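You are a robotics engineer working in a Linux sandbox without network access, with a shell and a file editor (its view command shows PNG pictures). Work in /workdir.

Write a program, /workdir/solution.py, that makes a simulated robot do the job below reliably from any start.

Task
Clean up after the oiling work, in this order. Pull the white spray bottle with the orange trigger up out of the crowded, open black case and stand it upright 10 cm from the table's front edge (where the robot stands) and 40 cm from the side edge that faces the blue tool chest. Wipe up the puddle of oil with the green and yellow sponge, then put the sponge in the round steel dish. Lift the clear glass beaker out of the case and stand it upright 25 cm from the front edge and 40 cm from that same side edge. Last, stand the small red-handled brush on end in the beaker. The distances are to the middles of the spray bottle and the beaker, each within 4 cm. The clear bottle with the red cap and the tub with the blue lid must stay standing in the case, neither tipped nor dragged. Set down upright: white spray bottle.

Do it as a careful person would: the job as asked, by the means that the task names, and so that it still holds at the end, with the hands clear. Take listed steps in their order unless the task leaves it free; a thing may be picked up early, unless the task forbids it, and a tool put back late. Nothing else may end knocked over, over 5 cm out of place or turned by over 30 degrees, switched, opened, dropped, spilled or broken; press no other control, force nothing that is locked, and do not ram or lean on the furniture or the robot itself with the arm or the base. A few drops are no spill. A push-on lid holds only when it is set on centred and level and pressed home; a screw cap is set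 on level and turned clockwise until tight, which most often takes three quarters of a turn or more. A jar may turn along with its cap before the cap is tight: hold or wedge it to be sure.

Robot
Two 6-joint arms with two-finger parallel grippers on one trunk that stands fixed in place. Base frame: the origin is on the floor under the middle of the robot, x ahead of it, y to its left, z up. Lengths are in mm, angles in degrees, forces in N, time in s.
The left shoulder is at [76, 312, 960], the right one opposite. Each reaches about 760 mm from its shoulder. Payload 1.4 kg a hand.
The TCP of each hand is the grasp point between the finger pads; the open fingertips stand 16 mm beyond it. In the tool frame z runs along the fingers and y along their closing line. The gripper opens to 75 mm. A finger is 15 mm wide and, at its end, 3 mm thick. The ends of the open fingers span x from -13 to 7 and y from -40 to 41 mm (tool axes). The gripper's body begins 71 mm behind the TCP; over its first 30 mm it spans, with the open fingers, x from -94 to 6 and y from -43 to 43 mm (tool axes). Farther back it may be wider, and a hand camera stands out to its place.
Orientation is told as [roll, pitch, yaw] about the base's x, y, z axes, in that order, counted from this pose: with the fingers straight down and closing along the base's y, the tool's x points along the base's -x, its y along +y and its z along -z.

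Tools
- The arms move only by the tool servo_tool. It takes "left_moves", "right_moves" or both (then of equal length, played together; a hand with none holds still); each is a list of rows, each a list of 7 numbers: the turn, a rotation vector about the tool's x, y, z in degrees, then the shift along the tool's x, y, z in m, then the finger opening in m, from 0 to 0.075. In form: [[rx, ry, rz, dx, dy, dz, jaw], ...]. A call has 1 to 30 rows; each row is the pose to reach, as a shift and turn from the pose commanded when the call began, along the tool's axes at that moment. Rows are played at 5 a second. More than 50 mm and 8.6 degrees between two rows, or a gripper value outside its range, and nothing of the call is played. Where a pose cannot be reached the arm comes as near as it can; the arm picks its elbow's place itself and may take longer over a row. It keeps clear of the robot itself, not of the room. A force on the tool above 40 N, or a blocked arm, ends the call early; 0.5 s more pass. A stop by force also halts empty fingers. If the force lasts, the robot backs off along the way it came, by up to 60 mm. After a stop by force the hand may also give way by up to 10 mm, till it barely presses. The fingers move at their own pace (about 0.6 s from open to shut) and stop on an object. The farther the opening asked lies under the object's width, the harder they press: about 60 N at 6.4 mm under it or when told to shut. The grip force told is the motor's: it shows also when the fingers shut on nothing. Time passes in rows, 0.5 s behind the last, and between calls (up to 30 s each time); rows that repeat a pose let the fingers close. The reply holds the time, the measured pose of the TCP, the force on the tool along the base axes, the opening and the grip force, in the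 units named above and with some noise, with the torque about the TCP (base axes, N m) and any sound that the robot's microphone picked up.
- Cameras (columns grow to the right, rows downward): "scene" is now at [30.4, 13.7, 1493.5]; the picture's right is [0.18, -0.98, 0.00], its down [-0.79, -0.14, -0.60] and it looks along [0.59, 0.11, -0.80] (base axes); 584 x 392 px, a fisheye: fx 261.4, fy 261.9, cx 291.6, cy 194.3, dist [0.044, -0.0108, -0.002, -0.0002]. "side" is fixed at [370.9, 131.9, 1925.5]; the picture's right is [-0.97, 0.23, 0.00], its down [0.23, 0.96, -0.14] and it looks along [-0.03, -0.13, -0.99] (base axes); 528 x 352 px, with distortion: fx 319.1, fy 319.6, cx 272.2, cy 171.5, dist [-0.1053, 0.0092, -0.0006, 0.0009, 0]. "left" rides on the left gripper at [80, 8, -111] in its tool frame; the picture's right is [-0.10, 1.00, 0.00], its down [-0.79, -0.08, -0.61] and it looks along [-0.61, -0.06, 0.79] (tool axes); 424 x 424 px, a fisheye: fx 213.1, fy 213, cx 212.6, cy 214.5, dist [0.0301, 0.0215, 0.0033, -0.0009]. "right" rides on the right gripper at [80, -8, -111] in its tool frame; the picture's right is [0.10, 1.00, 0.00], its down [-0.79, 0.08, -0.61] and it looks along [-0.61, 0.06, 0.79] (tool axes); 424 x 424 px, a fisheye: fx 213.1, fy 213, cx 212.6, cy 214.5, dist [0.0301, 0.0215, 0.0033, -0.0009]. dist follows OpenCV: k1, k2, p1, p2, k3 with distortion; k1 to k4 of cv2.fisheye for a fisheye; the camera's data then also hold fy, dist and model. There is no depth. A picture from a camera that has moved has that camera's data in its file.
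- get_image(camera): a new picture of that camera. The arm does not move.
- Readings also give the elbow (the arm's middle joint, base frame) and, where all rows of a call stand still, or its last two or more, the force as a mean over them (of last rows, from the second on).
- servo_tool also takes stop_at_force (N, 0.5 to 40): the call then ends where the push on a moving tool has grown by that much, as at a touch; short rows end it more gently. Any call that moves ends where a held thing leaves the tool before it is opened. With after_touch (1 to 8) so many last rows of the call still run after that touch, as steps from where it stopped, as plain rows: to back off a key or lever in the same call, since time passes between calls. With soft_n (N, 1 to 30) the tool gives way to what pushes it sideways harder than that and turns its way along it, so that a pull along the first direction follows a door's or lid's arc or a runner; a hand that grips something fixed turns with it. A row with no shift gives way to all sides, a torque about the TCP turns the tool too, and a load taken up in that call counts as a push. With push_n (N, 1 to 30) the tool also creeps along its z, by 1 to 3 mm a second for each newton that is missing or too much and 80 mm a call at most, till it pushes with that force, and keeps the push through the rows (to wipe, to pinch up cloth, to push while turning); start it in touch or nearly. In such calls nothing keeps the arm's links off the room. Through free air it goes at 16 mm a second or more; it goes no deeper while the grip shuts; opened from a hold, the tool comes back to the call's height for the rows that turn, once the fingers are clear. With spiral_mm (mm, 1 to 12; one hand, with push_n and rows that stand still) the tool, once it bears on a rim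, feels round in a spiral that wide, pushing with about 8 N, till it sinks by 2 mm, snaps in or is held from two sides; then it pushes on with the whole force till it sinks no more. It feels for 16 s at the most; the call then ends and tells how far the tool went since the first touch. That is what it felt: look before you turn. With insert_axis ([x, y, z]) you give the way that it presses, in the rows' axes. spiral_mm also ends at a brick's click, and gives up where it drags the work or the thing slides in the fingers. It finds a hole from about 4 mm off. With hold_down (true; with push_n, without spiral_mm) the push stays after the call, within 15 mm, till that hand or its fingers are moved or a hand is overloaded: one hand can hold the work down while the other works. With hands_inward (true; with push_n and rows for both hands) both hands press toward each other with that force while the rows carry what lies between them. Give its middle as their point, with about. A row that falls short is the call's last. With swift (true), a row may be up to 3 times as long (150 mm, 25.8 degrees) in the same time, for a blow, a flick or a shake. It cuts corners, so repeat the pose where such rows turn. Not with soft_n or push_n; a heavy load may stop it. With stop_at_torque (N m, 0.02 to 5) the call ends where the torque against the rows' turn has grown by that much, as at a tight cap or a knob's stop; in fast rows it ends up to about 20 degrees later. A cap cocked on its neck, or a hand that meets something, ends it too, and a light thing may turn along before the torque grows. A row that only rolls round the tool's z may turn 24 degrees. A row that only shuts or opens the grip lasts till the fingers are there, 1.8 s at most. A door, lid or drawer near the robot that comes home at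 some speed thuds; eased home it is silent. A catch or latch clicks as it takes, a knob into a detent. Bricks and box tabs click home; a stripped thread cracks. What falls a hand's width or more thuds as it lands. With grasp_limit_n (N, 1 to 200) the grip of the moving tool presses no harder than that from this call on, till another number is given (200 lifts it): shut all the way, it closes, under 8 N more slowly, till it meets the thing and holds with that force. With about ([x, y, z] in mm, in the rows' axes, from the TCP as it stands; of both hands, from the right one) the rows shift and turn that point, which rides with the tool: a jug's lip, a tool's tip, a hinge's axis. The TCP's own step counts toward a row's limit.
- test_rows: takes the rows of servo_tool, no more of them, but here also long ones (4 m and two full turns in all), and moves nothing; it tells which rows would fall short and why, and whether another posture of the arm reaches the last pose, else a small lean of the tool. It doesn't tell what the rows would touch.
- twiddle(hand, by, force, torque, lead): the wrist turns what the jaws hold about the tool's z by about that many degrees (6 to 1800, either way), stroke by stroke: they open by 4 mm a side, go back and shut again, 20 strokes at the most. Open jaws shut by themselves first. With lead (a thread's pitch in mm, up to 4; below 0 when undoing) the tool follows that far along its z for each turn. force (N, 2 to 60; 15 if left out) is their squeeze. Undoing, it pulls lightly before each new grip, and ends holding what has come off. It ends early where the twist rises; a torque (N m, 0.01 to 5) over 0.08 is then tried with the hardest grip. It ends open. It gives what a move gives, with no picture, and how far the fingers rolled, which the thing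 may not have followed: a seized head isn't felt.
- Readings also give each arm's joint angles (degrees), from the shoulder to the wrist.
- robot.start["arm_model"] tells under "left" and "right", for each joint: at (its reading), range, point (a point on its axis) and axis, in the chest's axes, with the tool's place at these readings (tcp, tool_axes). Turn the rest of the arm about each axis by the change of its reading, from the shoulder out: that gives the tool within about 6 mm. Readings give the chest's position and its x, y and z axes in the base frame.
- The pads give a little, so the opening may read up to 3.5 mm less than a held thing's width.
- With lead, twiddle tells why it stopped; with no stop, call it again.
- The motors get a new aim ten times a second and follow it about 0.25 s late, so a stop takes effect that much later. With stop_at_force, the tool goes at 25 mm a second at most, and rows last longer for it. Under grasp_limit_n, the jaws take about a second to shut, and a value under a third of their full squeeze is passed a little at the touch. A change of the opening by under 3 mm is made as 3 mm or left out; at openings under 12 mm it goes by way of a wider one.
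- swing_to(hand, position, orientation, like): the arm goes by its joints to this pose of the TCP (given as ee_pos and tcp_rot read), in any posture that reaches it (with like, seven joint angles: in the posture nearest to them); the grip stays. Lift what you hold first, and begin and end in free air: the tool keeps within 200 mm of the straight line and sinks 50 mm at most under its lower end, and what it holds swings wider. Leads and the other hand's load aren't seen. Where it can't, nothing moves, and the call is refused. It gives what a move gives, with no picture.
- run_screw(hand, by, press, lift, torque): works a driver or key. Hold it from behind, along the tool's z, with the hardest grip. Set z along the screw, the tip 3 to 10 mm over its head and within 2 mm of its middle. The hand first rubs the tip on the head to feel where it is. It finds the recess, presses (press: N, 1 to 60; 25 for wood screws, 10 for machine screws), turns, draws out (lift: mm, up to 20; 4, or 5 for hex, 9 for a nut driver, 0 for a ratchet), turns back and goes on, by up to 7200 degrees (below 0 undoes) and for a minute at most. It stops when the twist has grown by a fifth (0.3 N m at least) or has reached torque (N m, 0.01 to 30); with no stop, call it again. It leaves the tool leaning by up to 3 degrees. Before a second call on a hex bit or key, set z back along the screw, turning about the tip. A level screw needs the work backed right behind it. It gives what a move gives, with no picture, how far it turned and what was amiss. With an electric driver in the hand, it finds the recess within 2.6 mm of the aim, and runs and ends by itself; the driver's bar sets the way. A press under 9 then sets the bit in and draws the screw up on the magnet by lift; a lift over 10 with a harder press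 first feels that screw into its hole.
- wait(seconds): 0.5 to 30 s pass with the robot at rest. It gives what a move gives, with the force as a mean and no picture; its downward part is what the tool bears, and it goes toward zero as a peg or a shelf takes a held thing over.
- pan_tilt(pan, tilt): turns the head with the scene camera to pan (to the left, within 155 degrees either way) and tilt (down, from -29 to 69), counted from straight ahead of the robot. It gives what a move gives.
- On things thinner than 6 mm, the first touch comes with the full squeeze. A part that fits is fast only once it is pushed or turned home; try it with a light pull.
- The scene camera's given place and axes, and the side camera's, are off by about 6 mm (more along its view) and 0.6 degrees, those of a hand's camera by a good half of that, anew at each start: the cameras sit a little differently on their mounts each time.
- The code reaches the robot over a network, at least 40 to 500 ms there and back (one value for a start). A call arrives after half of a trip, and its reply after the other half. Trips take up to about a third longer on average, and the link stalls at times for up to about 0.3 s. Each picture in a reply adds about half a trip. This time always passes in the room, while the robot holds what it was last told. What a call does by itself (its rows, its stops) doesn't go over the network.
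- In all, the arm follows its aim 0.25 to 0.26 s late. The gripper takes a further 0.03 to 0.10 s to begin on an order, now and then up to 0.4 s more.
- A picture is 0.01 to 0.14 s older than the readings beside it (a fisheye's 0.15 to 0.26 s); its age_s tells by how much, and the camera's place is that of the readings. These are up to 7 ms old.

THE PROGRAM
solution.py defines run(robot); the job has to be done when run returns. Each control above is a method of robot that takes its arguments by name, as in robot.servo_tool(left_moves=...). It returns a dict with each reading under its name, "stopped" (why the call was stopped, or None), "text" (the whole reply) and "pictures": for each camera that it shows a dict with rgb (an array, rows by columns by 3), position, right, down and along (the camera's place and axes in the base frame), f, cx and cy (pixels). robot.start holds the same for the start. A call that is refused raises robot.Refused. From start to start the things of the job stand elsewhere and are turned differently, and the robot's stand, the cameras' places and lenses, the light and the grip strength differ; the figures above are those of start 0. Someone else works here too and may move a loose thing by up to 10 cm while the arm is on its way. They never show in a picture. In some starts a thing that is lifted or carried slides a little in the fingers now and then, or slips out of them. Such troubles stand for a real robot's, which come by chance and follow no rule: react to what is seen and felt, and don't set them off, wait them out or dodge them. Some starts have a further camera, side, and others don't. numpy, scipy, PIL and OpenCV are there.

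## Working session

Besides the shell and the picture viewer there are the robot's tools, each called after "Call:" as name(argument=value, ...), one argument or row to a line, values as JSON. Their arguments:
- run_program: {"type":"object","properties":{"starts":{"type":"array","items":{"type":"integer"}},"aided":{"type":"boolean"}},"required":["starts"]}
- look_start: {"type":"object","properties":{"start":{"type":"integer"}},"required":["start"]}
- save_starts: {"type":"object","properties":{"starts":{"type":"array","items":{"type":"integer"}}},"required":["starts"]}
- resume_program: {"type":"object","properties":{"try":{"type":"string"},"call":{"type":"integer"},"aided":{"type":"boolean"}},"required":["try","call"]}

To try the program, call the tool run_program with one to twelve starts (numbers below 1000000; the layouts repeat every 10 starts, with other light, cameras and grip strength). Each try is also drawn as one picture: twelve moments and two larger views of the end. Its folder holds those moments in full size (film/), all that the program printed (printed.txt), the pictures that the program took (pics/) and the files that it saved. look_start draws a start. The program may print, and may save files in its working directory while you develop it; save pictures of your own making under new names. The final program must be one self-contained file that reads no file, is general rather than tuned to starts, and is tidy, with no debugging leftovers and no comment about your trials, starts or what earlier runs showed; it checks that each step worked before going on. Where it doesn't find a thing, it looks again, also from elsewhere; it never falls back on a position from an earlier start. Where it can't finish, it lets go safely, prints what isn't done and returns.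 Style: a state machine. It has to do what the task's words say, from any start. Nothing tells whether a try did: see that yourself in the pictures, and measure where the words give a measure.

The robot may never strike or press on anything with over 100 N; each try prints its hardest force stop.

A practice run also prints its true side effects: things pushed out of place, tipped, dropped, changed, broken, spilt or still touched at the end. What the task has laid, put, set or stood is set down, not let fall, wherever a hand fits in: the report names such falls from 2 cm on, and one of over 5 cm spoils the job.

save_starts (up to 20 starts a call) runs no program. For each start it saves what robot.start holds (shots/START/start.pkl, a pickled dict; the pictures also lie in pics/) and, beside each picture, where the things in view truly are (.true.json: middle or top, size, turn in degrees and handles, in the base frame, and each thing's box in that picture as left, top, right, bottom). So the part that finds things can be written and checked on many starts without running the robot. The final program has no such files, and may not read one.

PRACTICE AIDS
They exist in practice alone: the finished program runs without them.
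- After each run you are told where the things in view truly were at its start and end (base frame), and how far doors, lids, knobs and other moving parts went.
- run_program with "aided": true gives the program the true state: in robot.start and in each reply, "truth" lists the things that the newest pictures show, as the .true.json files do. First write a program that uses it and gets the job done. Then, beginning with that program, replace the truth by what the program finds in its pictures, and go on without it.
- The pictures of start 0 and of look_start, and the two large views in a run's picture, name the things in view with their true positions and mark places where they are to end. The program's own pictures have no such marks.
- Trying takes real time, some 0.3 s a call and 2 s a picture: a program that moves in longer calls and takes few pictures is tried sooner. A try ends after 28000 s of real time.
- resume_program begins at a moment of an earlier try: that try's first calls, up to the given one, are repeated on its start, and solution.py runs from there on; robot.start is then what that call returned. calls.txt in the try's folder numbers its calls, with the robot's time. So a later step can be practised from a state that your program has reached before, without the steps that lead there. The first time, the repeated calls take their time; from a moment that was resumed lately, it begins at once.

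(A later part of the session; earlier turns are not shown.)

Call:
run_program(
  starts=[46,48,49,81,102,106,95,89,72,57],
  aided=true,
)

```text
start 46: the program ran to its end; ended at 524 s after 319 calls; force stops 0; side effects: none; picture: runs/017_start46/film.png
truly, at the start (base frame, mm): degreaser bottle middle [400.0, 193.0, 855.0], turned -90.0 degrees; table front top [450.0, 484.0, 740.0], turned -90.0 degrees; white spirit bottle middle [477.0, 255.0, 864.0], turned -90.0 degrees; grease tub middle [403.0, 288.0, 766.0], turned -90.0 degrees; sponge middle [440.0, -303.0, 756.0]; parts dish middle [735.0, -331.0, 761.0], turned -2.0 degrees; measuring beaker middle [487.0, 117.0, 790.0], turned 86.0 degrees; grease brush middle [545.0, -140.0, 746.0], turned -16.0 degrees; degreaser bottle trigger middle [400.0, 224.0, 923.0], turned to -0.0 degrees (shut 0.0, open 20.0); lid middle [477.0, 255.0, 978.0], turned -90.0 degrees; grease lid middle [403.0, 288.0, 788.0], turned -90.0 degrees; zip slider middle [343.0, 315.0, 765.0], slid to 197.0 (shut 0.0, open 197.0); zip case middle [440.0, 210.0, 754.0], turned 0.0 degrees; case lid middle [622.0, 210.0, 774.0], turned to 170.0 degrees (shut 0.0, open 170.0)
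truly, at the end (base frame, mm): degreaser bottle middle [397.0, -1.0, 852.0], turned -75.0 degrees; table front top [450.0, 484.0, 740.0], turned -90.0 degrees; white spirit bottle middle [477.0, 255.0, 864.0], turned -90.0 degrees; grease tub middle [403.0, 288.0, 766.0], turned -90.0 degrees; sponge middle [739.0, -334.0, 770.0]; parts dish middle [734.0, -331.0, 761.0], turned -2.0 degrees; measuring beaker middle [549.0, -6.0, 787.0], turned 48.0 degrees; grease brush middle [553.0, -10.0, 827.0], turned 90.0 degrees; lid middle [477.0, 255.0, 978.0], turned -90.0 degrees
truly, parts that move: degreaser bottle trigger turns from 0 (shut) to 20 (open) degrees: -0 at the start, -0 to -0 on the way, -0 at the end; zip slider slides from 0 (shut) to 197 (open) mm: 197 at the start, 197 to 197 on the way, 197 at the end; case lid turns from 0 (shut) to 170 (open) degrees: 170 at the start, 170 to 170 on the way, 170 at the end; cut-off lever turns from 0 (shut) to 26 (open) degrees: -0 at the start, -0 to -0 on the way, -0 at the end; parts scale tare button slides from 0 (shut) to 2 (open) mm: -0 at the start, -0 to -0 on the way, -0 at the end

start 48: the program ran to its end; ended at 422 s after 246 calls; force stops 0; side effects: none; picture: runs/017_start48/film.png
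truly, at the start (base frame, mm): degreaser bottle middle [400.0, 243.0, 855.0], turned -90.0 degrees; table front top [450.0, 534.0, 740.0], turned -90.0 degrees; white spirit bottle middle [477.0, 305.0, 864.0], turned -90.0 degrees; grease tub middle [403.0, 338.0, 766.0], turned -90.0 degrees; sponge middle [339.0, -263.0, 756.0]; parts dish middle [702.0, -284.0, 761.0], turned -176.0 degrees; measuring beaker middle [476.0, 192.0, 790.0], turned -90.0 degrees; grease brush middle [549.0, -159.0, 746.0], turned -96.0 degrees; degreaser bottle trigger middle [400.0, 274.0, 923.0], turned to -0.0 degrees (shut 0.0, open 20.0); lid middle [477.0, 305.0, 978.0], turned -90.0 degrees; zip slider middle [343.0, 365.0, 765.0], slid to 197.0 (shut 0.0, open 197.0); grease lid middle [403.0, 338.0, 788.0], turned -90.0 degrees; zip case middle [440.0, 260.0, 754.0], turned 0.0 degrees
truly, at the end (base frame, mm): degreaser bottle middle [395.0, 53.0, 852.0], turned -59.0 degrees; table front top [450.0, 534.0, 740.0], turned -90.0 degrees; white spirit bottle middle [477.0, 305.0, 864.0], turned -90.0 degrees; grease tub middle [403.0, 338.0, 766.0], turned -90.0 degrees; sponge middle [706.0, -286.0, 770.0]; parts dish middle [702.0, -284.0, 761.0], turned -176.0 degrees; measuring beaker middle [555.0, 46.0, 787.0], turned -104.0 degrees; grease brush middle [552.0, 62.0, 818.0], turned -88.0 degrees; lid middle [477.0, 305.0, 978.0], turned -90.0 degrees; grease lid middle [403.0, 338.0, 788.0], turned -90.0 degrees
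truly, parts that move: degreaser bottle trigger turns from 0 (shut) to 20 (open) degrees: -0 at the start, -0 to -0 on the way, -0 at the end; zip slider slides from 0 (shut) to 197 (open) mm: 197 at the start, 197 to 197 on the way, 197 at the end; case lid turns from 0 (shut) to 170 (open) degrees: 170 at the start, 170 to 170 on the way, 170 at the end; cut-off lever turns from 0 (shut) to 26 (open) degrees: -0 at the start, -0 to -0 on the way, -0 at the end; parts scale tare button slides from 0 (shut) to 2 (open) mm: -0 at the start, -0 to -0 on the way, -0 at the end

start 49: the program ran to its end; ended at 500 s after 272 calls; force stops 0; side effects: none; picture: runs/017_start49/film.png
truly, at the start (base frame, mm): degreaser bottle middle [350.0, 293.0, 855.0], turned -90.0 degrees; table front top [400.0, 584.0, 740.0], turned -90.0 degrees; white spirit bottle middle [426.0, 355.0, 864.0], turned -90.0 degrees; grease tub middle [353.0, 388.0, 766.0], turned -90.0 degrees; sponge middle [413.0, -269.0, 756.0]; parts dish middle [553.0, -175.0, 761.0], turned 91.0 degrees; measuring beaker middle [426.0, 242.0, 790.0], turned -90.0 degrees; grease brush middle [494.0, -35.0, 746.0], turned 160.0 degrees; degreaser bottle trigger middle [350.0, 324.0, 923.0], turned to -0.0 degrees (shut 0.0, open 20.0); lid middle [426.0, 355.0, 978.0], turned -90.0 degrees; zip slider middle [293.0, 415.0, 765.0], slid to 197.0 (shut 0.0, open 197.0); grease lid middle [353.0, 388.0, 788.0], turned -90.0 degrees; zip case middle [390.0, 310.0, 754.0], turned 0.0 degrees; cut-off lever middle [720.0, -81.0, 750.0], turned to -0.0 degrees (shut 0.0, open 26.0); cut-off brake middle [668.0, -8.0, 756.0], turned -90.0 degrees
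truly, at the end (base frame, mm): degreaser bottle middle [344.0, 102.0, 852.0], turned -75.0 degrees; table front top [400.0, 584.0, 740.0], turned -90.0 degrees; white spirit bottle middle [426.0, 355.0, 864.0], turned -90.0 degrees; grease tub middle [353.0, 388.0, 766.0], turned -90.0 degrees; sponge middle [553.0, -176.0, 770.0]; parts dish middle [553.0, -175.0, 761.0], turned 91.0 degrees; measuring beaker middle [501.0, 85.0, 787.0], turned -130.0 degrees; grease brush middle [506.0, 79.0, 827.0], turned 65.0 degrees; lid middle [426.0, 355.0, 978.0], turned -90.0 degrees; grease lid middle [353.0, 388.0, 788.0], turned -90.0 degrees
truly, parts that move: degreaser bottle trigger turns from 0 (shut) to 20 (open) degrees: -0 at the start, -0 to -0 on the way, -0 at the end; zip slider slides from 0 (shut) to 197 (open) mm: 197 at the start, 197 to 197 on the way, 197 at the end; cut-off lever turns from 0 (shut) to 26 (open) degrees: -0 at the start, -0 to -0 on the way, -0 at the end; case lid turns from 0 (shut) to 170 (open) degrees: 170 at the start, 170 to 170 on the way, 170 at the end

start 81: the program ran to its end; ended at 390 s after 235 calls; force stops 0; side effects: none; picture: runs/017_start81/film.png
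truly, at the start (base frame, mm): degreaser bottle middle [350.0, 243.0, 855.0], turned -90.0 degrees; table front top [400.0, 534.0, 740.0], turned -90.0 degrees; white spirit bottle middle [427.0, 305.0, 864.0], turned -90.0 degrees; grease tub middle [353.0, 338.0, 766.0], turned -90.0 degrees; sponge middle [406.0, -257.0, 756.0]; parts dish middle [640.0, -282.0, 761.0], turned -103.0 degrees; measuring beaker middle [426.0, 192.0, 790.0], turned -90.0 degrees; grease brush middle [506.0, -118.0, 746.0], turned 7.0 degrees; lid middle [427.0, 305.0, 978.0], turned -90.0 degrees; degreaser bottle trigger middle [350.0, 274.0, 923.0], turned to -0.0 degrees (shut 0.0, open 20.0); zip slider middle [293.0, 365.0, 765.0], slid to 197.0 (shut 0.0, open 197.0); grease lid middle [353.0, 338.0, 788.0], turned -90.0 degrees; zip case middle [390.0, 260.0, 754.0], turned 0.0 degrees
truly, at the end (base frame, mm): degreaser bottle middle [349.0, 49.0, 852.0], turned -75.0 degrees; table front top [400.0, 534.0, 740.0], turned -90.0 degrees; white spirit bottle middle [427.0, 305.0, 864.0], turned -90.0 degrees; grease tub middle [353.0, 338.0, 766.0], turned -90.0 degrees; sponge middle [649.0, -284.0, 770.0]; parts dish middle [640.0, -282.0, 761.0], turned -103.0 degrees; measuring beaker middle [504.0, 43.0, 787.0], turned -120.0 degrees; grease brush middle [507.0, 44.0, 827.0], turned 106.0 degrees; lid middle [427.0, 305.0, 978.0], turned -90.0 degrees; grease lid middle [353.0, 338.0, 788.0], turned -90.0 degrees
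truly, parts that move: degreaser bottle trigger turns from 0 (shut) to 20 (open) degrees: -0 at the start, -0 to -0 on the way, -0 at the end; zip slider slides from 0 (shut) to 197 (open) mm: 197 at the start, 197 to 197 on the way, 197 at the end; case lid turns from 0 (shut) to 170 (open) degrees: 170 at the start, 170 to 170 on the way, 170 at the end; cut-off lever turns from 0 (shut) to 26 (open) degrees: -0 at the start, -0 to -0 on the way, -0 at the end; parts scale tare button slides from 0 (shut) to 2 (open) mm: -0 at the start, -0 to -0 on the way, -0 at the end

start 102: the program ran to its end; ended at 663 s after 329 calls; force stops 0; side effects: none; picture: runs/017_start102/film.png
truly, at the start (base frame, mm): degreaser bottle middle [350.0, 243.0, 855.0], turned -90.0 degrees; table front top [400.0, 534.0, 740.0], turned -90.0 degrees; white spirit bottle middle [427.0, 305.0, 864.0], turned -90.0 degrees; grease tub middle [353.0, 338.0, 766.0], turned -90.0 degrees; sponge middle [335.0, -306.0, 756.0]; parts dish middle [546.0, -290.0, 761.0], turned -79.0 degrees; measuring beaker middle [426.0, 192.0, 790.0], turned -90.0 degrees; grease brush middle [516.0, -104.0, 746.0], turned -26.0 degrees; degreaser bottle trigger middle [350.0, 274.0, 923.0], turned to -0.0 degrees (shut 0.0, open 20.0); lid middle [427.0, 305.0, 978.0], turned -90.0 degrees; zip case middle [390.0, 260.0, 754.0], turned 0.0 degrees; grease lid middle [353.0, 338.0, 788.0], turned -90.0 degrees; zip slider middle [293.0, 365.0, 765.0], slid to 197.0 (shut 0.0, open 197.0); case lid middle [572.0, 260.0, 774.0], turned to 170.0 degrees (shut 0.0, open 170.0)
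truly, at the end (base frame, mm): degreaser bottle middle [350.0, 52.0, 852.0], turned -91.0 degrees; table front top [400.0, 534.0, 740.0], turned -90.0 degrees; white spirit bottle middle [427.0, 305.0, 864.0], turned -90.0 degrees; grease tub middle [353.0, 338.0, 766.0], turned -90.0 degrees; sponge middle [540.0, -291.0, 770.0]; parts dish middle [546.0, -290.0, 761.0], turned -79.0 degrees; measuring beaker middle [499.0, 37.0, 787.0], turned -152.0 degrees; grease brush middle [496.0, 32.0, 827.0], turned 105.0 degrees; lid middle [427.0, 305.0, 978.0], turned -90.0 degrees; grease lid middle [353.0, 338.0, 788.0], turned -90.0 degrees
truly, parts that move: degreaser bottle trigger turns from 0 (shut) to 20 (open) degrees: -0 at the start, -0 to -0 on the way, -0 at the end; zip slider slides from 0 (shut) to 197 (open) mm: 197 at the start, 197 to 197 on the way, 197 at the end; case lid turns from 0 (shut) to 170 (open) degrees: 170 at the start, 170 to 170 on the way, 170 at the end; cut-off lever turns from 0 (shut) to 26 (open) degrees: -0 at the start, -0 to -0 on the way, -0 at the end; parts scale tare button slides from 0 (shut) to 2 (open) mm: -0 at the start, -0 to -0 on the way, -0 at the end
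Trying to stand the brush in the beaker: a move of the right arm was stopped: stopped in row 9 (right hand): the held thing left the tool; the commanded pose is now the measured one.
Trying to stand the brush in the beaker: the right hand has no grip for the brush.

start 106: the program ran to its end; ended at 442 s after 280 calls; force stops 0; side effects: none; picture: runs/017_start106/film.png
truly, at the start (base frame, mm): degreaser bottle middle [400.0, 193.0, 855.0], turned -90.0 degrees; table front top [450.0, 484.0, 740.0], turned -90.0 degrees; white spirit bottle middle [477.0, 255.0, 864.0], turned -90.0 degrees; grease tub middle [403.0, 288.0, 766.0], turned -90.0 degrees; sponge middle [440.0, -303.0, 756.0]; parts dish middle [735.0, -331.0, 761.0], turned -2.0 degrees; measuring beaker middle [487.0, 117.0, 790.0], turned 86.0 degrees; grease brush middle [545.0, -140.0, 746.0], turned -16.0 degrees; degreaser bottle trigger middle [400.0, 224.0, 923.0], turned to -0.0 degrees (shut 0.0, open 20.0); lid middle [477.0, 255.0, 978.0], turned -90.0 degrees; grease lid middle [403.0, 288.0, 788.0], turned -90.0 degrees; zip slider middle [343.0, 315.0, 765.0], slid to 197.0 (shut 0.0, open 197.0); zip case middle [440.0, 210.0, 754.0], turned 0.0 degrees; case lid middle [622.0, 210.0, 774.0], turned to 170.0 degrees (shut 0.0, open 170.0)
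truly, at the end (base frame, mm): degreaser bottle middle [399.0, 1.0, 852.0], turned -75.0 degrees; table front top [450.0, 484.0, 740.0], turned -90.0 degrees; white spirit bottle middle [477.0, 255.0, 864.0], turned -90.0 degrees; grease tub middle [403.0, 288.0, 766.0], turned -90.0 degrees; sponge middle [738.0, -333.0, 770.0]; parts dish middle [735.0, -331.0, 761.0], turned -2.0 degrees; measuring beaker middle [549.0, -5.0, 787.0], turned 49.0 degrees; grease brush middle [553.0, -4.0, 827.0], turned 91.0 degrees; lid middle [477.0, 255.0, 978.0], turned -90.0 degrees
truly, parts that move: degreaser bottle trigger turns from 0 (shut) to 20 (open) degrees: -0 at the start, -0 to -0 on the way, -0 at the end; zip slider slides from 0 (shut) to 197 (open) mm: 197 at the start, 197 to 197 on the way, 197 at the end; case lid turns from 0 (shut) to 170 (open) degrees: 170 at the start, 170 to 170 on the way, 170 at the end; cut-off lever turns from 0 (shut) to 26 (open) degrees: -0 at the start, -0 to -0 on the way, -0 at the end; parts scale tare button slides from 0 (shut) to 2 (open) mm: -0 at the start, -0 to -0 on the way, -0 at the end

start 95: the program ran to its end; ended at 443 s after 279 calls; force stops 0; side effects: none; picture: runs/017_start95/film.png
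truly, at the start (base frame, mm): degreaser bottle middle [400.0, 243.0, 855.0], turned -90.0 degrees; table front top [450.0, 534.0, 740.0], turned -90.0 degrees; white spirit bottle middle [477.0, 305.0, 864.0], turned -90.0 degrees; grease tub middle [403.0, 338.0, 766.0], turned -90.0 degrees; sponge middle [470.0, -262.0, 756.0]; parts dish middle [612.0, -302.0, 761.0], turned 180.0 degrees; measuring beaker middle [476.0, 192.0, 790.0], turned -90.0 degrees; grease brush middle [542.0, -54.0, 746.0], turned 9.0 degrees; degreaser bottle trigger middle [400.0, 274.0, 923.0], turned to -0.0 degrees (shut 0.0, open 20.0); lid middle [477.0, 305.0, 978.0], turned -90.0 degrees; zip slider middle [343.0, 365.0, 765.0], slid to 197.0 (shut 0.0, open 197.0); grease lid middle [403.0, 338.0, 788.0], turned -90.0 degrees; zip case middle [440.0, 260.0, 754.0], turned 0.0 degrees
truly, at the end (base frame, mm): degreaser bottle middle [400.0, 45.0, 852.0], turned -91.0 degrees; table front top [450.0, 534.0, 740.0], turned -90.0 degrees; white spirit bottle middle [477.0, 305.0, 864.0], turned -90.0 degrees; grease tub middle [403.0, 338.0, 766.0], turned -90.0 degrees; sponge middle [617.0, -303.0, 770.0]; parts dish middle [612.0, -302.0, 761.0], turned 180.0 degrees; measuring beaker middle [550.0, 44.0, 787.0], turned -157.0 degrees; grease brush middle [547.0, 42.0, 827.0], turned 61.0 degrees; lid middle [477.0, 305.0, 978.0], turned -90.0 degrees; grease lid middle [403.0, 338.0, 788.0], turned -90.0 degrees
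truly, parts that move: degreaser bottle trigger turns from 0 (shut) to 20 (open) degrees: -0 at the start, -0 to -0 on the way, -0 at the end; zip slider slides from 0 (shut) to 197 (open) mm: 197 at the start, 197 to 197 on the way, 197 at the end; case lid turns from 0 (shut) to 170 (open) degrees: 170 at the start, 170 to 170 on the way, 170 at the end; cut-off lever turns from 0 (shut) to 26 (open) degrees: -0 at the start, -0 to -0 on the way, -0 at the end; parts scale tare button slides from 0 (shut) to 2 (open) mm: -0 at the start, -0 to -0 on the way, -0 at the end

start 89: the program ran to its end; ended at 601 s after 309 calls; force stops 0; side effects: none; picture: runs/017_start89/film.png
truly, at the start (base frame, mm): degreaser bottle middle [350.0, 293.0, 855.0], turned -90.0 degrees; table front top [400.0, 584.0, 740.0], turned -90.0 degrees; white spirit bottle middle [427.0, 355.0, 864.0], turned -90.0 degrees; grease tub middle [353.0, 388.0, 766.0], turned -90.0 degrees; sponge middle [413.0, -269.0, 756.0]; parts dish middle [553.0, -175.0, 761.0], turned 91.0 degrees; measuring beaker middle [426.0, 242.0, 790.0], turned -90.0 degrees; grease brush middle [494.0, -35.0, 746.0], turned 160.0 degrees; degreaser bottle trigger middle [350.0, 324.0, 923.0], turned to -0.0 degrees (shut 0.0, open 20.0); lid middle [427.0, 355.0, 978.0], turned -90.0 degrees; zip case middle [390.0, 310.0, 754.0], turned 0.0 degrees; grease lid middle [353.0, 388.0, 788.0], turned -90.0 degrees; zip slider middle [293.0, 415.0, 765.0], slid to 197.0 (shut 0.0, open 197.0)
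truly, at the end (base frame, mm): degreaser bottle middle [348.0, 101.0, 852.0], turned -74.0 degrees; table front top [400.0, 584.0, 740.0], turned -90.0 degrees; white spirit bottle middle [427.0, 355.0, 864.0], turned -90.0 degrees; grease tub middle [353.0, 388.0, 766.0], turned -90.0 degrees; sponge middle [554.0, -175.0, 770.0]; parts dish middle [553.0, -175.0, 761.0], turned 91.0 degrees; measuring beaker middle [501.0, 94.0, 787.0], turned -132.0 degrees; grease brush middle [492.0, 78.0, 818.0], turned 60.0 degrees; lid middle [427.0, 355.0, 978.0], turned -90.0 degrees; grease lid middle [353.0, 388.0, 788.0], turned -90.0 degrees
truly, parts that move: degreaser bottle trigger turns from 0 (shut) to 20 (open) degrees: -0 at the start, -0 to -0 on the way, -0 at the end; zip slider slides from 0 (shut) to 197 (open) mm: 197 at the start, 197 to 197 on the way, 197 at the end; case lid turns from 0 (shut) to 170 (open) degrees: 170 at the start, 170 to 170 on the way, 170 at the end; cut-off lever turns from 0 (shut) to 26 (open) degrees: -0 at the start, -0 to -0 on the way, -0 at the end; parts scale tare button slides from 0 (shut) to 2 (open) mm: -0 at the start, -0 to -0 on the way, -0 at the end
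Trying to stand the brush in the beaker: a move of the right arm was stopped: stopped in row 5 (right hand): the held thing left the tool; the commanded pose is now the measured one.

start 72: the program ran to its end; ended at 490 s after 312 calls; force stops 0; side effects: none; picture: runs/017_start72/film.png
truly, at the start (base frame, mm): degreaser bottle middle [350.0, 243.0, 855.0], turned -90.0 degrees; table front top [400.0, 534.0, 740.0], turned -90.0 degrees; white spirit bottle middle [427.0, 305.0, 864.0], turned -90.0 degrees; grease tub middle [353.0, 338.0, 766.0], turned -90.0 degrees; sponge middle [335.0, -306.0, 756.0]; parts dish middle [546.0, -290.0, 761.0], turned -79.0 degrees; measuring beaker middle [426.0, 192.0, 790.0], turned -90.0 degrees; grease brush middle [516.0, -104.0, 746.0], turned -26.0 degrees; degreaser bottle trigger middle [350.0, 274.0, 923.0], turned to -0.0 degrees (shut 0.0, open 20.0); lid middle [427.0, 305.0, 978.0], turned -90.0 degrees; grease lid middle [353.0, 338.0, 788.0], turned -90.0 degrees; zip slider middle [293.0, 365.0, 765.0], slid to 197.0 (shut 0.0, open 197.0); zip case middle [390.0, 260.0, 754.0], turned 0.0 degrees; case lid middle [572.0, 260.0, 774.0], turned to 170.0 degrees (shut 0.0, open 170.0)
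truly, at the end (base frame, mm): degreaser bottle middle [348.0, 50.0, 852.0], turned -90.0 degrees; table front top [400.0, 534.0, 740.0], turned -90.0 degrees; white spirit bottle middle [427.0, 305.0, 864.0], turned -90.0 degrees; grease tub middle [353.0, 338.0, 766.0], turned -90.0 degrees; sponge middle [546.0, -290.0, 770.0]; parts dish middle [546.0, -290.0, 761.0], turned -79.0 degrees; measuring beaker middle [502.0, 41.0, 787.0], turned -150.0 degrees; grease brush middle [503.0, 38.0, 827.0], turned 105.0 degrees; lid middle [427.0, 305.0, 978.0], turned -90.0 degrees; grease lid middle [353.0, 338.0, 788.0], turned -90.0 degrees
truly, parts that move: degreaser bottle trigger turns from 0 (shut) to 20 (open) degrees: -0 at the start, -0 to -0 on the way, -0 at the end; zip slider slides from 0 (shut) to 197 (open) mm: 197 at the start, 197 to 197 on the way, 197 at the end; case lid turns from 0 (shut) to 170 (open) degrees: 170 at the start, 170 to 170 on the way, 170 at the end; cut-off lever turns from 0 (shut) to 26 (open) degrees: -0 at the start, -0 to -0 on the way, -0 at the end

start 57: the program ran to its end; ended at 476 s after 310 calls; force stops 1, the hardest at 40 N; side effects: none; picture: runs/017_start57/film.png
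truly, at the start (base frame, mm): degreaser bottle middle [450.0, 243.0, 855.0], turned -90.0 degrees; table front top [500.0, 534.0, 740.0], turned -90.0 degrees; white spirit bottle middle [527.0, 305.0, 864.0], turned -90.0 degrees; grease tub middle [453.0, 338.0, 766.0], turned -90.0 degrees; sponge middle [484.0, -319.0, 756.0]; parts dish middle [654.0, -268.0, 761.0], turned 106.0 degrees; measuring beaker middle [526.0, 192.0, 790.0], turned -90.0 degrees; grease brush middle [596.0, -112.0, 746.0], turned -157.0 degrees; degreaser bottle trigger middle [450.0, 274.0, 923.0], turned to -0.0 degrees (shut 0.0, open 20.0); zip slider middle [393.0, 365.0, 765.0], slid to 197.0 (shut 0.0, open 197.0); lid middle [527.0, 305.0, 978.0], turned -90.0 degrees; grease lid middle [453.0, 338.0, 788.0], turned -90.0 degrees; zip case middle [490.0, 260.0, 754.0], turned 0.0 degrees
truly, at the end (base frame, mm): degreaser bottle middle [449.0, 51.0, 852.0], turned -75.0 degrees; table front top [500.0, 534.0, 740.0], turned -90.0 degrees; white spirit bottle middle [527.0, 305.0, 864.0], turned -90.0 degrees; grease tub middle [453.0, 338.0, 766.0], turned -90.0 degrees; sponge middle [657.0, -271.0, 770.0]; parts dish middle [654.0, -268.0, 761.0], turned 106.0 degrees; measuring beaker middle [602.0, 45.0, 787.0], turned -104.0 degrees; grease brush middle [608.0, 60.0, 818.0], turned -111.0 degrees; lid middle [527.0, 305.0, 978.0], turned -90.0 degrees
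truly, parts that move: degreaser bottle trigger turns from 0 (shut) to 20 (open) degrees: -0 at the start, -0 to -0 on the way, -0 at the end; zip slider slides from 0 (shut) to 197 (open) mm: 197 at the start, 197 to 197 on the way, 197 at the end; case lid turns from 0 (shut) to 170 (open) degrees: 170 at the start, 170 to 170 on the way, 170 at the end; cut-off lever turns from 0 (shut) to 26 (open) degrees: -0 at the start, -0 to -0 on the way, -0 at the end; parts scale tare button slides from 0 (shut) to 2 (open) mm: -0 at the start, -0 to -0 on the way, -0 at the end
Trying to stand the brush in the beaker: a move of the right arm was stopped: stopped in row 2 (right hand): the force on the tool passed its limit at 40 N (the readings are from after the stop); the commanded pose is now the measured one.
```

```bash
cd /workdir; for r in 57 89 102; do echo == $r; grep -v -E ' way | look |   at' runs/017_start$r/debug.txt | sed -n '/STATE BRUSH/,$p' | cut -c1-200; done
```

```text
== 57
183 STATE BRUSH 273
188 sight brush 0.97 [ 606.9 -102. ] -148.0 err [ 1.9  0.3 -0.4]
188 grip brush 1.1 3.0 [  0.8  -0.   -0.6 -50.9  -0.   -1.    0.    0.   -0.6   0.   -0.8  18.5]
191 sight brush 0.84 [ 605.9 -101.8] -150.0 err [ 1.   0.5 -1.9]
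195 sight brush 0.87 [ 606.1 -100.6] -148.0 err [ 1.1  1.6 -0.7]
203 settled [ 0.  -0.   0.2  0.2 -0.1 -1.1] [-0.7 -0.4  1.1]
204 shut [ 0.  -0.1  0.1  0.9 -0.1 -1.1] [3.7 1.1 1.9] 22.1 49.7
207 goal brush inf
207 rest 1.03 [ 517.1 -190.2  740. ] -100.0
219 down 9.1 [ 0.2 -0.3 -0.2  1.9  0.7 -2. ] [-0.5 -0.8  5.2]
225 grip brush 0.29 0.95 [  1.   -0.    0.2 -50.1  -0.   -1.   -0.    0.    0.2   0.   -1.   19.5]
228 sight brush 1.0 [ 521.1 -192.7] -102.0 err [-0.2  0.9 -0.7]
234 sight brush 1.0 [ 519.4 -192.5] -103.0 err [-1.9  1.1 -1.9]
241 TROUBLE a move of the right arm was stopped: stopped in row 2 (right hand): the force on the tool passed its limit at 40 N (the readings are from after the stop); the commanded pose is now the mea
241 STATE RECOVER 357
245 STATE BRUSH 363
248 sight beaker 0.6 [602.   49.5] 0.0 err [-0.8 -6.1 -0. ]
251 sight brush 1.0 [ 519.  -193.7] -102.0 err [-2.4 -0.1 -1.1]
251 grip brush 0.0 1.03 [  1.  -0.  -0. -50.  -0.  -1.   0.   0.  -0.   0.  -1.  18.]
256 sight brush 1.0 [ 519.1 -190.7] -102.0 err [-2.3  2.9 -1.4]
261 sight brush 0.98 [ 518.6 -190.7] -102.0 err [-2.7  2.9 -1.4]
268 settled [-0.  -0.  -0.   1.4  0.3 -0.2] [-6.7 -3.4  0.8]
269 shut [ 0.1  0.3  0.1  1.   0.4 -0.1] [-7.4 -2.7  1.4] 22.1 49.7
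272 goal brush 1.1
279 sight beaker 0.48 [600.2  49.1] 0.0 err [-2.6 -6.6 -0. ]
295 down 14.2 [ 0.5 -0.9  0.1  1.6  0.7  6.3] [-2.8 -1.   2.5]
308 sight beaker 0.5 [603.   49.5] 0.0 err [ 0.2 -6.1 -0. ]
308 brush stands 115
308 STATE INSPECT 470
310 sight dish 0.59 [ 653.9 -265.4] 0.0 err [-1.8 -6.3 -0. ]
310 sight spray bottle 0.86 [447.6  50.1] 113.0 err [-3.5 -2.8  7.4]
310 sponge in dish 0.61
310 oil 0 1.0
== 89
178 STATE BRUSH 335
181 sight brush 1.0 [501.7 -38.5] 160.0 err [-1.9 -2.7  0.4]
181 grip brush 2.08 3.98 [  0.9  -0.   -0.5 -50.5  -0.   -1.    0.    0.   -0.5   0.   -0.9  18.3]
186 sight brush 0.88 [502.7 -37.7] 159.0 err [-0.9 -1.9 -0.7]
192 sight brush 0.88 [501.1 -36.7] 159.0 err [-2.5 -0.8 -0.7]
198 settled [ 0.1  0.   0.1 -0.9  0.5 -0.4] [-2.6 -2.9  0.6]
199 shut [-0.1  0.4  0.  -1.3 -0.1 -2.2] [-2.2 -1.8  1.7] 22.0 39.7
202 goal brush inf
202 rest 0.83 [ 410.1 -157.2  740. ] 100.0
212 down 7.9 [ 0.  -0.2  0.1  1.2  0.4 -2.7] [ 0.1 -0.2  5. ]
218 grip brush 0.11 0.83 [  1.   -0.    0.2 -50.1  -0.   -1.   -0.    0.    0.2   0.   -1.   19.5]
222 sight brush 1.0 [ 411.3 -157. ] 98.0 err [-2.3 -2.2 -0.5]
225 sight brush 0.99 [ 412.  -157.3] 100.0 err [-1.6 -2.5  0.7]
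231 settled [-0.1  0.3 -0.  -0.3 -0.6 -0.8] [-1.2  0.6  1.6]
232 shut [-0.   0.1  0.2 -0.1 -0.5 -0.9] [0.9 1.1 1.8] 22.0 40.4
234 TROUBLE a move of the right arm was stopped: stopped in row 5 (right hand): the held thing left the tool; the commanded pose is now the measured one
234 STATE RECOVER 442
239 STATE BRUSH 451
242 sight beaker 0.58 [507.3  87.3] 0.0 err [-4.7 -7.3  0. ]
245 sight brush 1.0 [ 407.4 -161.8] 100.0 err [-2.2 -3.   0.7]
245 grip brush 0.2 0.8 [  0.9  -0.    0.3 -50.2  -0.   -1.   -0.    0.    0.3   0.   -0.9  20.9]
248 sight brush 1.0 [ 407.  -161.6] 100.0 err [-2.6 -2.8  0.7]
251 sight brush 0.94 [ 346. -152.] 100.0 err [-2.6 -3.2 -0.6]
254 grip brush 0.2 0.77 [  0.9  -0.    0.3 -50.2  -0.   -1.   -0.    0.    0.3   0.   -0.9  20.9]
257 sight brush 1.0 [ 347.  -152.8] 101.0 err [-1.6 -4.  -0.2]
260 sight brush 1.0 [ 346.7 -153.4] 101.0 err [-1.9 -4.6  0.2]
266 settled [-0.1 -0.   0.  -0.5 -0.5 -0.7] [0.5 0.3 2. ]
267 shut [-0.1  0.3 -0.1 -2.9 -0.8 -2.6] [ 0.3 -0.5  0.3] 22.0 41.1
270 goal brush 0.62
278 sight beaker 0.49 [506.5  89.2] 0.0 err [-5.5 -5.5  0. ]
296 down 9.0 [ 0.6 -0.8  0.1  2.1  1.2 -0.3] [-1.8 -1.7  2.1]
307 sight beaker 0.49 [508.3  87.3] 0.0 err [-3.6 -7.3  0. ]
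307 brush stands 23
307 STATE INSPECT 594
309 sight dish 0.6 [ 559.6 -178.8] 0.0 err [-3. -3. -0.]
309 sight spray bottle 0.89 [355.2  87.2] 108.0 err [-4.3 -6.8  1.8]
309 sponge in dish 0.66
309 oil 0 1.0
== 102
195 STATE BRUSH 380
200 sight brush 0.99 [525.4 -87.6] -26.0 err [ 2.3  2.3 -0.4]
200 grip brush 0.51 2.41 [ -1.   0.   0. -58.   0.   1.   0.   0.  -0.   0.  -1.  18.]
202 sight brush 0.98 [525.5 -90.7] -26.0 err [ 2.5 -0.8 -0.8]
205 sight brush 0.89 [526.2 -91.1] -26.0 err [ 3.2 -1.2 -0.8]
211 settled [ 0.2 -0.1  0.   1.   0.1  0.8] [0.3 0.5 1.7]
212 shut [ 0.  -0.  -0.1  0.5 -0.2  0.7] [-3.1 -1.6  2.2] 22.2 40.1
215 goal brush inf
215 rest 0.38 [ 525.4 -121.6  740. ] -19.999999999999993
227 down 9.6 [ 0.1  0.   0.  -0.5  0.2 -1. ] [-1.9 -0.8  5.7]
233 grip brush 0.2 0.91 [ -0.9   0.    0.3 -57.8   0.    1.    0.    0.   -0.3   0.   -0.9  18.2]
236 sight brush 0.96 [ 524.2 -121.4] -22.0 err [ 0.9  0.5 -1. ]
241 sight brush 0.92 [ 523.7 -121.8] -22.0 err [ 0.4  0.1 -1. ]
247 settled [ 0.1  0.  -0.  -1.1 -0.2  0.9] [-3.5 -1.4  3.1]
248 shut [ 0.   0.1 -0.1 -0.3 -0.1  1.2] [-4.4 -1.6  3.5] 22.2 39.9
251 goal brush 0.67
252 TROUBLE a move of the right arm was stopped: stopped in row 9 (right hand): the held thing left the tool; the commanded pose is now the measured one
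252 STATE RECOVER 494
257 STATE BRUSH 503
260 sight beaker 0.54 [507.9  48.5] 0.0 err [ 1.3 -3.4 -0. ]
263 sight brush 0.91 [592.9 -68.8] -22.0 err [ 1.  -2.4 -1.3]
263 TROUBLE the right hand has no grip for the brush
263 STATE RECOVER 522
263 STATE BRUSH 522
266 sight beaker 0.59 [506.4  49.6] 0.0 err [-0.2 -2.3 -0. ]
269 sight brush 0.96 [595.1 -66.7] -20.0 err [ 3.3 -0.4  0.5]
269 grip brush 2.59 3.23 [ -0.9   0.    0.3 -57.8   0.    1.    0.    0.   -0.3   0.   -0.9  18.2]
272 sight brush 0.92 [594.8 -66.3] -21.0 err [ 2.9  0.1 -0.6]
278 sight brush 0.88 [602.  -69.5] -22.0 err [10.2 -3.2 -1. ]
287 settled [ 0.  -0.1 -0.  -0.1  0.1  1.5] [-0.1  0.1  5.3]
288 shut [ 0.1 -0.1  0.   1.4  0.1  1.3] [-6.8 -2.8  4.3] 20.7 40.7
291 goal brush 0.65
300 sight beaker 0.57 [508.   49.3] 0.0 err [ 1.3 -2.6 -0. ]
316 down 10.0 [ 0.3  0.   0.2  0.2  1.3 -5.2] [ 2.5 -0.8  0.5]
327 sight beaker 0.48 [507.1  49.6] 0.0 err [ 0.5 -2.3 -0. ]
327 brush stands 55
327 STATE INSPECT 656
329 sight dish 0.57 [ 552.7 -272.1] 0.0 err [-1.9  3.5  0. ]
329 sight spray bottle 0.91 [355.8  53.1] 90.0 err [ 0.1 -5.2  0.9]
329 sponge in dish 0.67
329 oil 0 1.0
```

View /workdir/runs/017_start102/film.png

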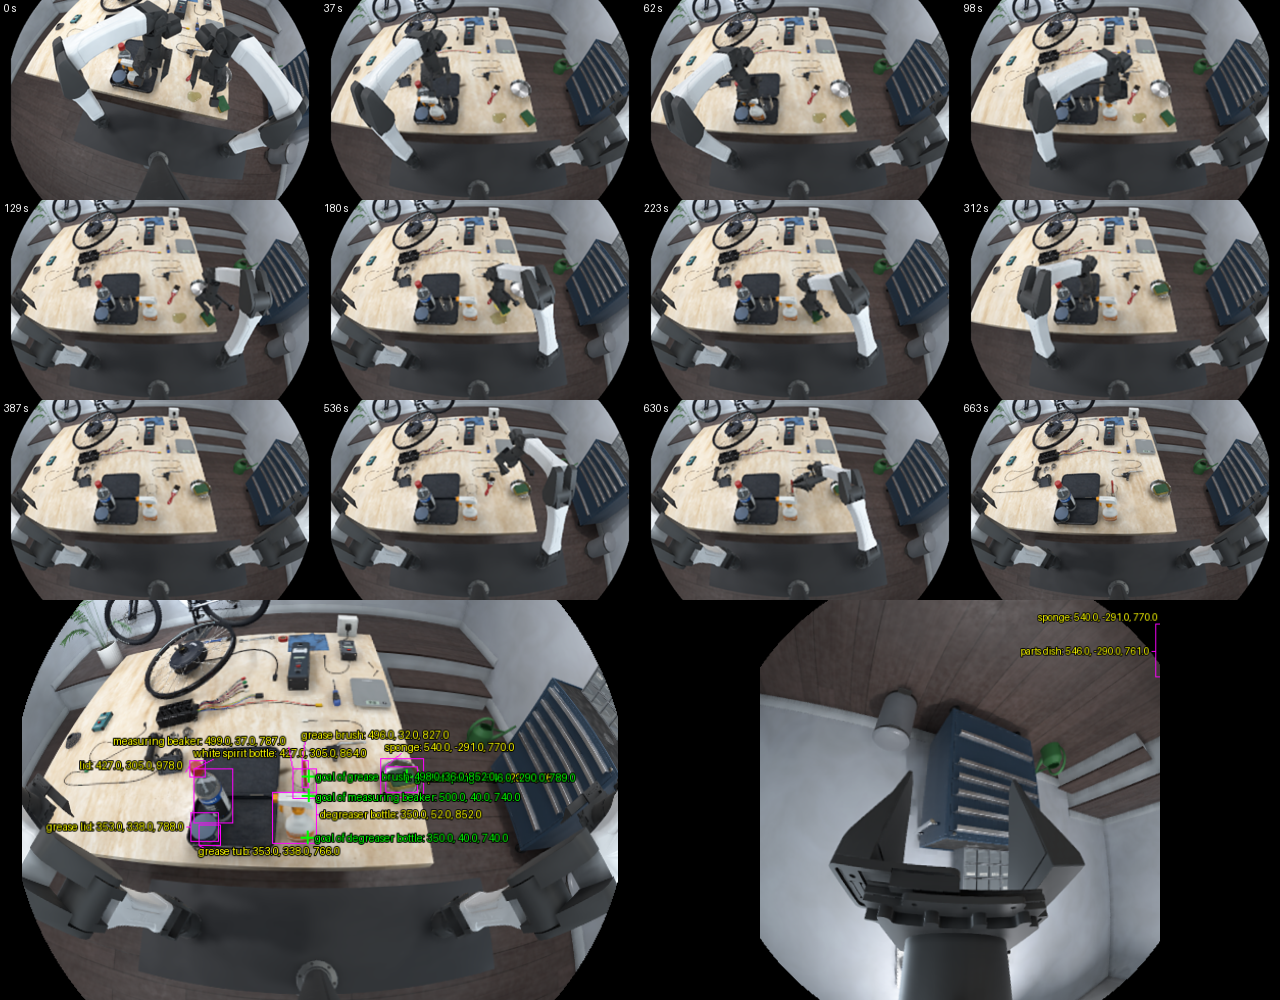

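```bash
cd /workdir && cat dev/tr.py; export OMP_NUM_THREADS=1 OPENBLAS_NUM_THREADS=1; PYTHONPATH=dev python3 dev/tr.py 017_start57 226 246 right 'grease brush'; sed -n '/^225 /,/^245 /p' runs/017_start57/debug.txt | cut -c1-200
```

```text
from lib import *
run,a,b,arm,name=sys.argv[1],int(sys.argv[2]),int(sys.argv[3]),sys.argv[4],sys.argv[5]
log,notes=load(run)
for i in range(a,min(b+1,len(log))):
    n,k,r=log[i]
    if n!='servo_tool': continue
    t=[t for t in r.get('truth') or [] if t['name']==name]; t=t[0] if t else {}
    I=lambda v: np.round(v).astype(int).tolist()
    print(i,round(r['t']),[len(v) for kk,v in k.items() if 'moves' in kk][0],I(r[arm+'_ee_pos']),I(r[arm+'_tcp_rot']),'F',I(r[arm+'_ft_force']),'gap',r[arm+'_finger_gap'],round(r[arm+'_finger_force']),'|',t and I(t['centre']),t.get('yaw'),t.get('tilt'),t.get('foot_top_z',t.get('top_z')),(r.get('stopped') or '')[:20],r.get('sound',''))
225 grip brush 0.29 0.95 [  1.   -0.    0.2 -50.1  -0.   -1.   -0.    0.    0.2   0.   -1.   19.5]
225 way 1 len 137 lack 0.0 gap 32.5 margin 9.4
228 right look True [72.6  2.6 12.1] jump [ 0.3 -0.1 -0.5 -0.5 -1.6  0.2]
228 sight brush 1.0 [ 521.1 -192.7] -102.0 err [-0.2  0.9 -0.7]
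234 right look True [78.   1.5  7.8] jump [ 0.3  0.1  0.1 -1.2  0.5 -1.6]
234 sight brush 1.0 [ 519.4 -192.5] -103.0 err [-1.9  1.1 -1.9]
241 TROUBLE a move of the right arm was stopped: stopped in row 2 (right hand): the force on the tool passed its limit at 40 N (the readings are from after the stop); the commanded pose is now the mea
241 STATE RECOVER 357
245 STATE BRUSH 363Traceback (most recent call last):
  File "/workdir/dev/tr.py", line 1, in <module>
    from lib import *
  File "/workdir/dev/lib.py", line 3, in <module>
    from mont import mont
  File "/workdir/dev/mont.py", line 1, in <module>
    import sys,cv2,numpy as np
ModuleNotFoundError: No module named 'cv2'
```

```bash
cd /workdir && export OMP_NUM_THREADS=1 OPENBLAS_NUM_THREADS=1; PYTHONPATH=dev python3 dev/moves.py '017_*'; cat dev/lib.py dev/mont.py
```

```text
import glob,sys,pickle,json,time,os
sys.path.insert(0,'/workdir/dev')
from mont import mont
exec(compile(''.join(open(f).read() for f in sorted(glob.glob('/workdir/src/*.py'))),'sol','exec'))
np.set_printoptions(precision=1,suppress=True,linewidth=200)
def shot(s):
    d=pickle.load(open(f'/workdir/shots/{s}/start.pkl','rb')); T={}
    for f in glob.glob(f'/workdir/shots/{s}/pics/*.true.json'):
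        for t in json.load(open(f))['things']: T[t['name']]=t
    return d,T
def true_corner(T): return np.array(T['table front']['top'][:2])-[150,894]
def load(run):
    log=pickle.load(open(f'/workdir/runs/{run}/log.pkl','rb')); notes=pickle.load(open(f'/workdir/runs/{run}/notes.pkl','rb')); return log,notes
def views_of(run):
    log,notes=load(run); poses={i:k['pose'] for i,kind,k in notes if kind=='view'}; out=[]
    for i,(n,k,r) in enumerate(log):
        if n=='get_image':
            v=View(r['pictures'][k['camera']]); v.name=k['camera']; v.index=i; v.truth={t['name']:t for t in r.get('truth',[])}
            if i in poses: v.pose=poses[i]
            out.append(v)
    return out
def bgr(v): return v.rgb.astype(np.uint8)[...,::-1].copy()
def rect(v,origin,ex,ey,xs,ys,gamma=1,line=20):
    P=origin+xs[None,:,None]*np.array(ex)+ys[:,None,None]*np.array(ey)
    im=cv2.remap(v.rgb,v.project(P).astype(np.float32),None,cv2.INTER_CUBIC); im=(255*(np.clip(im,0,255)/255)**gamma).astype(np.uint8)[...,::-1].copy()
    if line:
      for a,ax in ((xs,0),(ys,1)):
        for val in range(int(np.ceil(a.min()/line))*line,int(a.max())+1,line):
            k=int(np.argmin(abs(a-val))); sl=im[::3,k] if ax==0 else im[k,::3]; sl[:]=(0,0,255) if val==0 else (255,200,0)
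    return im
KINDS={'degreaser bottle':SPRAY,'sponge':SPONGE,'grease brush':BRUSH,'parts dish':DISH,'measuring beaker':BEAKER,'white spirit bottle':BOTTLE,'grease lid':TUB,'zip case':CASE}
def true_state(name,t):
    x,y=t['centre'][:2]; yaw=t.get('yaw',0); a=np.radians(yaw)
    if name=='degreaser bottle': x+=6.5*np.cos(a); y+=6.5*np.sin(a); yaw+=180
    if name=='measuring beaker': x-=2*np.cos(a); y-=2*np.sin(a)
    if name=='sponge':
        c=np.array(t['corners'])[:,:2]; yaw=np.nan
        for i in range(4):
            e=c[i]-c[i-1]
            if abs(norm(e)-89.5)<2.5: yaw=heading(e)
    return np.array([x,y,yaw])
def note(*a): pass
def keep(*a,**k): pass
def _error(*a): return None
import sys,cv2,numpy as np
def mont(files,cols,out='/workdir/v/a.png',scale=1,labels=None):
    ims=[]
    for i,f in enumerate(files):
        im=cv2.imread(f) if isinstance(f,str) else np.ascontiguousarray(f)
        if scale!=1: im=cv2.resize(im,None,fx=scale,fy=scale,interpolation=cv2.INTER_CUBIC if scale>1 else cv2.INTER_AREA)
        lab=labels[i] if labels else (f.split('/')[-1][:-4] if isinstance(f,str) else '')
        cv2.putText(im,str(lab),(4,14),0,.45,(0,255,255),1); ims.append(im)
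    h=max(i.shape[0] for i in ims); w=max(i.shape[1] for i in ims)
    ims=[cv2.copyMakeBorder(i,0,h-i.shape[0],0,w-i.shape[1],0) for i in ims]
    while len(ims)%cols: ims.append(ims[0]*0)
    cv2.imwrite(out,np.vstack([np.hstack(ims[i:i+cols]) for i in range(0,len(ims),cols)]))
if __name__=='__main__': mont(sys.argv[3:],int(sys.argv[1]),scale=float(sys.argv[2]))Traceback (most recent call last):
  File "/workdir/dev/moves.py", line 1, in <module>
    from lib import *
  File "/workdir/dev/lib.py", line 3, in <module>
    from mont import mont
  File "/workdir/dev/mont.py", line 1, in <module>
    import sys,cv2,numpy as np
ModuleNotFoundError: No module named 'cv2'
```

```bash
cd /workdir && export OMP_NUM_THREADS=1 OPENBLAS_NUM_THREADS=1; echo $PYTHONPATH; python3 dev/tr.py 017_start57 226 246 right 'grease brush'; python3 dev/moves.py '017_*'
```

```text
226 341 12 [534, -143, 830] [-5, 6, 79] F [-9, -4, 0] gap 75.0 0 | [520, -202, 746] -101.0 0 [740.0, 753.0]  
227 343 3 [529, -143, 820] [-3, 7, 80] F [8, 4, 0] gap 75.0 0 | [520, -202, 746] -101.0 0 [740.0, 753.0]  
229 344 4 [531, -142, 804] [-4, 7, 80] F [5, 3, 1] gap 54.9 0 | [520, -202, 746] -101.0 0 [740.0, 753.0]  
230 346 4 [533, -143, 786] [-4, 7, 80] F [-1, 0, 2] gap 54.9 0 | [520, -202, 746] -101.0 0 [740.0, 753.0]  
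231 347 2 [532, -144, 782] [-3, 7, 79] F [-8, -4, 1] gap 54.9 0 | [520, -202, 746] -101.0 0 [740.0, 753.0]  
232 348 2 [535, -144, 782] [-4, 7, 79] F [-9, -4, 1] gap 54.9 0 | [520, -202, 746] -101.0 0 [740.0, 753.0]  
233 349 2 [526, -148, 770] [-2, 8, 79] F [8, 4, -3] gap 54.9 0 | [520, -202, 746] -101.0 0 [740.0, 753.0]  
235 350 3 [538, -144, 794] [-5, 6, 78] F [-8, -4, 0] gap 54.9 0 | [520, -202, 746] -101.0 0 [740.0, 753.0]  
236 351 2 [534, -145, 787] [-4, 7, 78] F [3, 3, 0] gap 54.9 0 | [520, -202, 746] -101.0 0 [740.0, 753.0]  
237 352 2 [530, -146, 779] [-3, 8, 78] F [6, 2, 0] gap 54.9 0 | [520, -202, 746] -101.0 0 [740.0, 753.0]  
238 353 3 [537, -143, 780] [-4, 7, 78] F [-10, -4, 0] gap 54.9 0 | [520, -202, 746] -101.0 0 [740.0, 753.0]  
239 355 4 [542, -143, 760] [-4, 7, 78] F [-12, -4, 5] gap 54.9 0 | [520, -202, 746] -101.0 0 [740.0, 753.0]  
240 356 3 [538, -144, 761] [-3, 8, 78] F [-10, -5, 1] gap 54.9 0 | [520, -202, 746] -101.0 0 [740.0, 753.0]  
241 357 2 [541, -141, 760] [-4, 7, 78] F [-26, -13, 4] gap 55.2 0 | [520, -202, 746] -101.0 0 [740.0, 753.0] stopped in row 2 (ri 
242 359 3 [539, -143, 765] [-4, 7, 78] F [5, 2, -1] gap 54.9 0 | [520, -202, 746] -101.0 0 [740.0, 753.0]  
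243 360 5 [539, -142, 793] [-5, 6, 78] F [8, 4, -1] gap 54.9 0 | [520, -202, 746] -101.0 0 [740.0, 753.0]  
244 362 3 [540, -142, 802] [-6, 6, 78] F [7, 4, -2] gap 54.9 0 | [520, -202, 746] -101.0 0 [740.0, 753.0]  
245 363 4 [540, -141, 821] [-6, 5, 78] F [-3, -2, -3] gap 54.9 0 | [520, -202, 746] -101.0 0 [740.0, 753.0]  
246 368 22 [541, -141, 821] [-6, 5, 78] F [-1, 0, -2] gap 54.9 0 | [520, -202, 746] -101.0 0 [740.0, 753.0]  
017_start102
    252 STOP stopped in row 9 (right hand): the held thing left the tool; the comma
017_start106
017_start46
017_start48
    233->234 grease brush [561.  56. 826.] -> [552.  62. 818.] tilt 78->62 was held hands [681, 59] -> [674, 63]
017_start49
017_start57
    241 STOP stopped in row 2 (right hand): the force on the tool passed its limit 
    296->297 grease brush [608.  59. 826.] -> [608.  60. 818.] tilt 78->61 was held hands [706, 70] -> [709, 74]
017_start72
017_start81
017_start89
    234 STOP stopped in row 5 (right hand): the held thing left the tool; the comma
    248->249 grease brush [ 400. -158.  746.] -> [ 339. -148.  746.] tilt 0->0  hands [824, 88] -> [801, 107]
    297->298 grease brush [503.  98. 826.] -> [492.  78. 818.] tilt 97->118 was held hands [618, 47] -> [631, 53]
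017_start95
```

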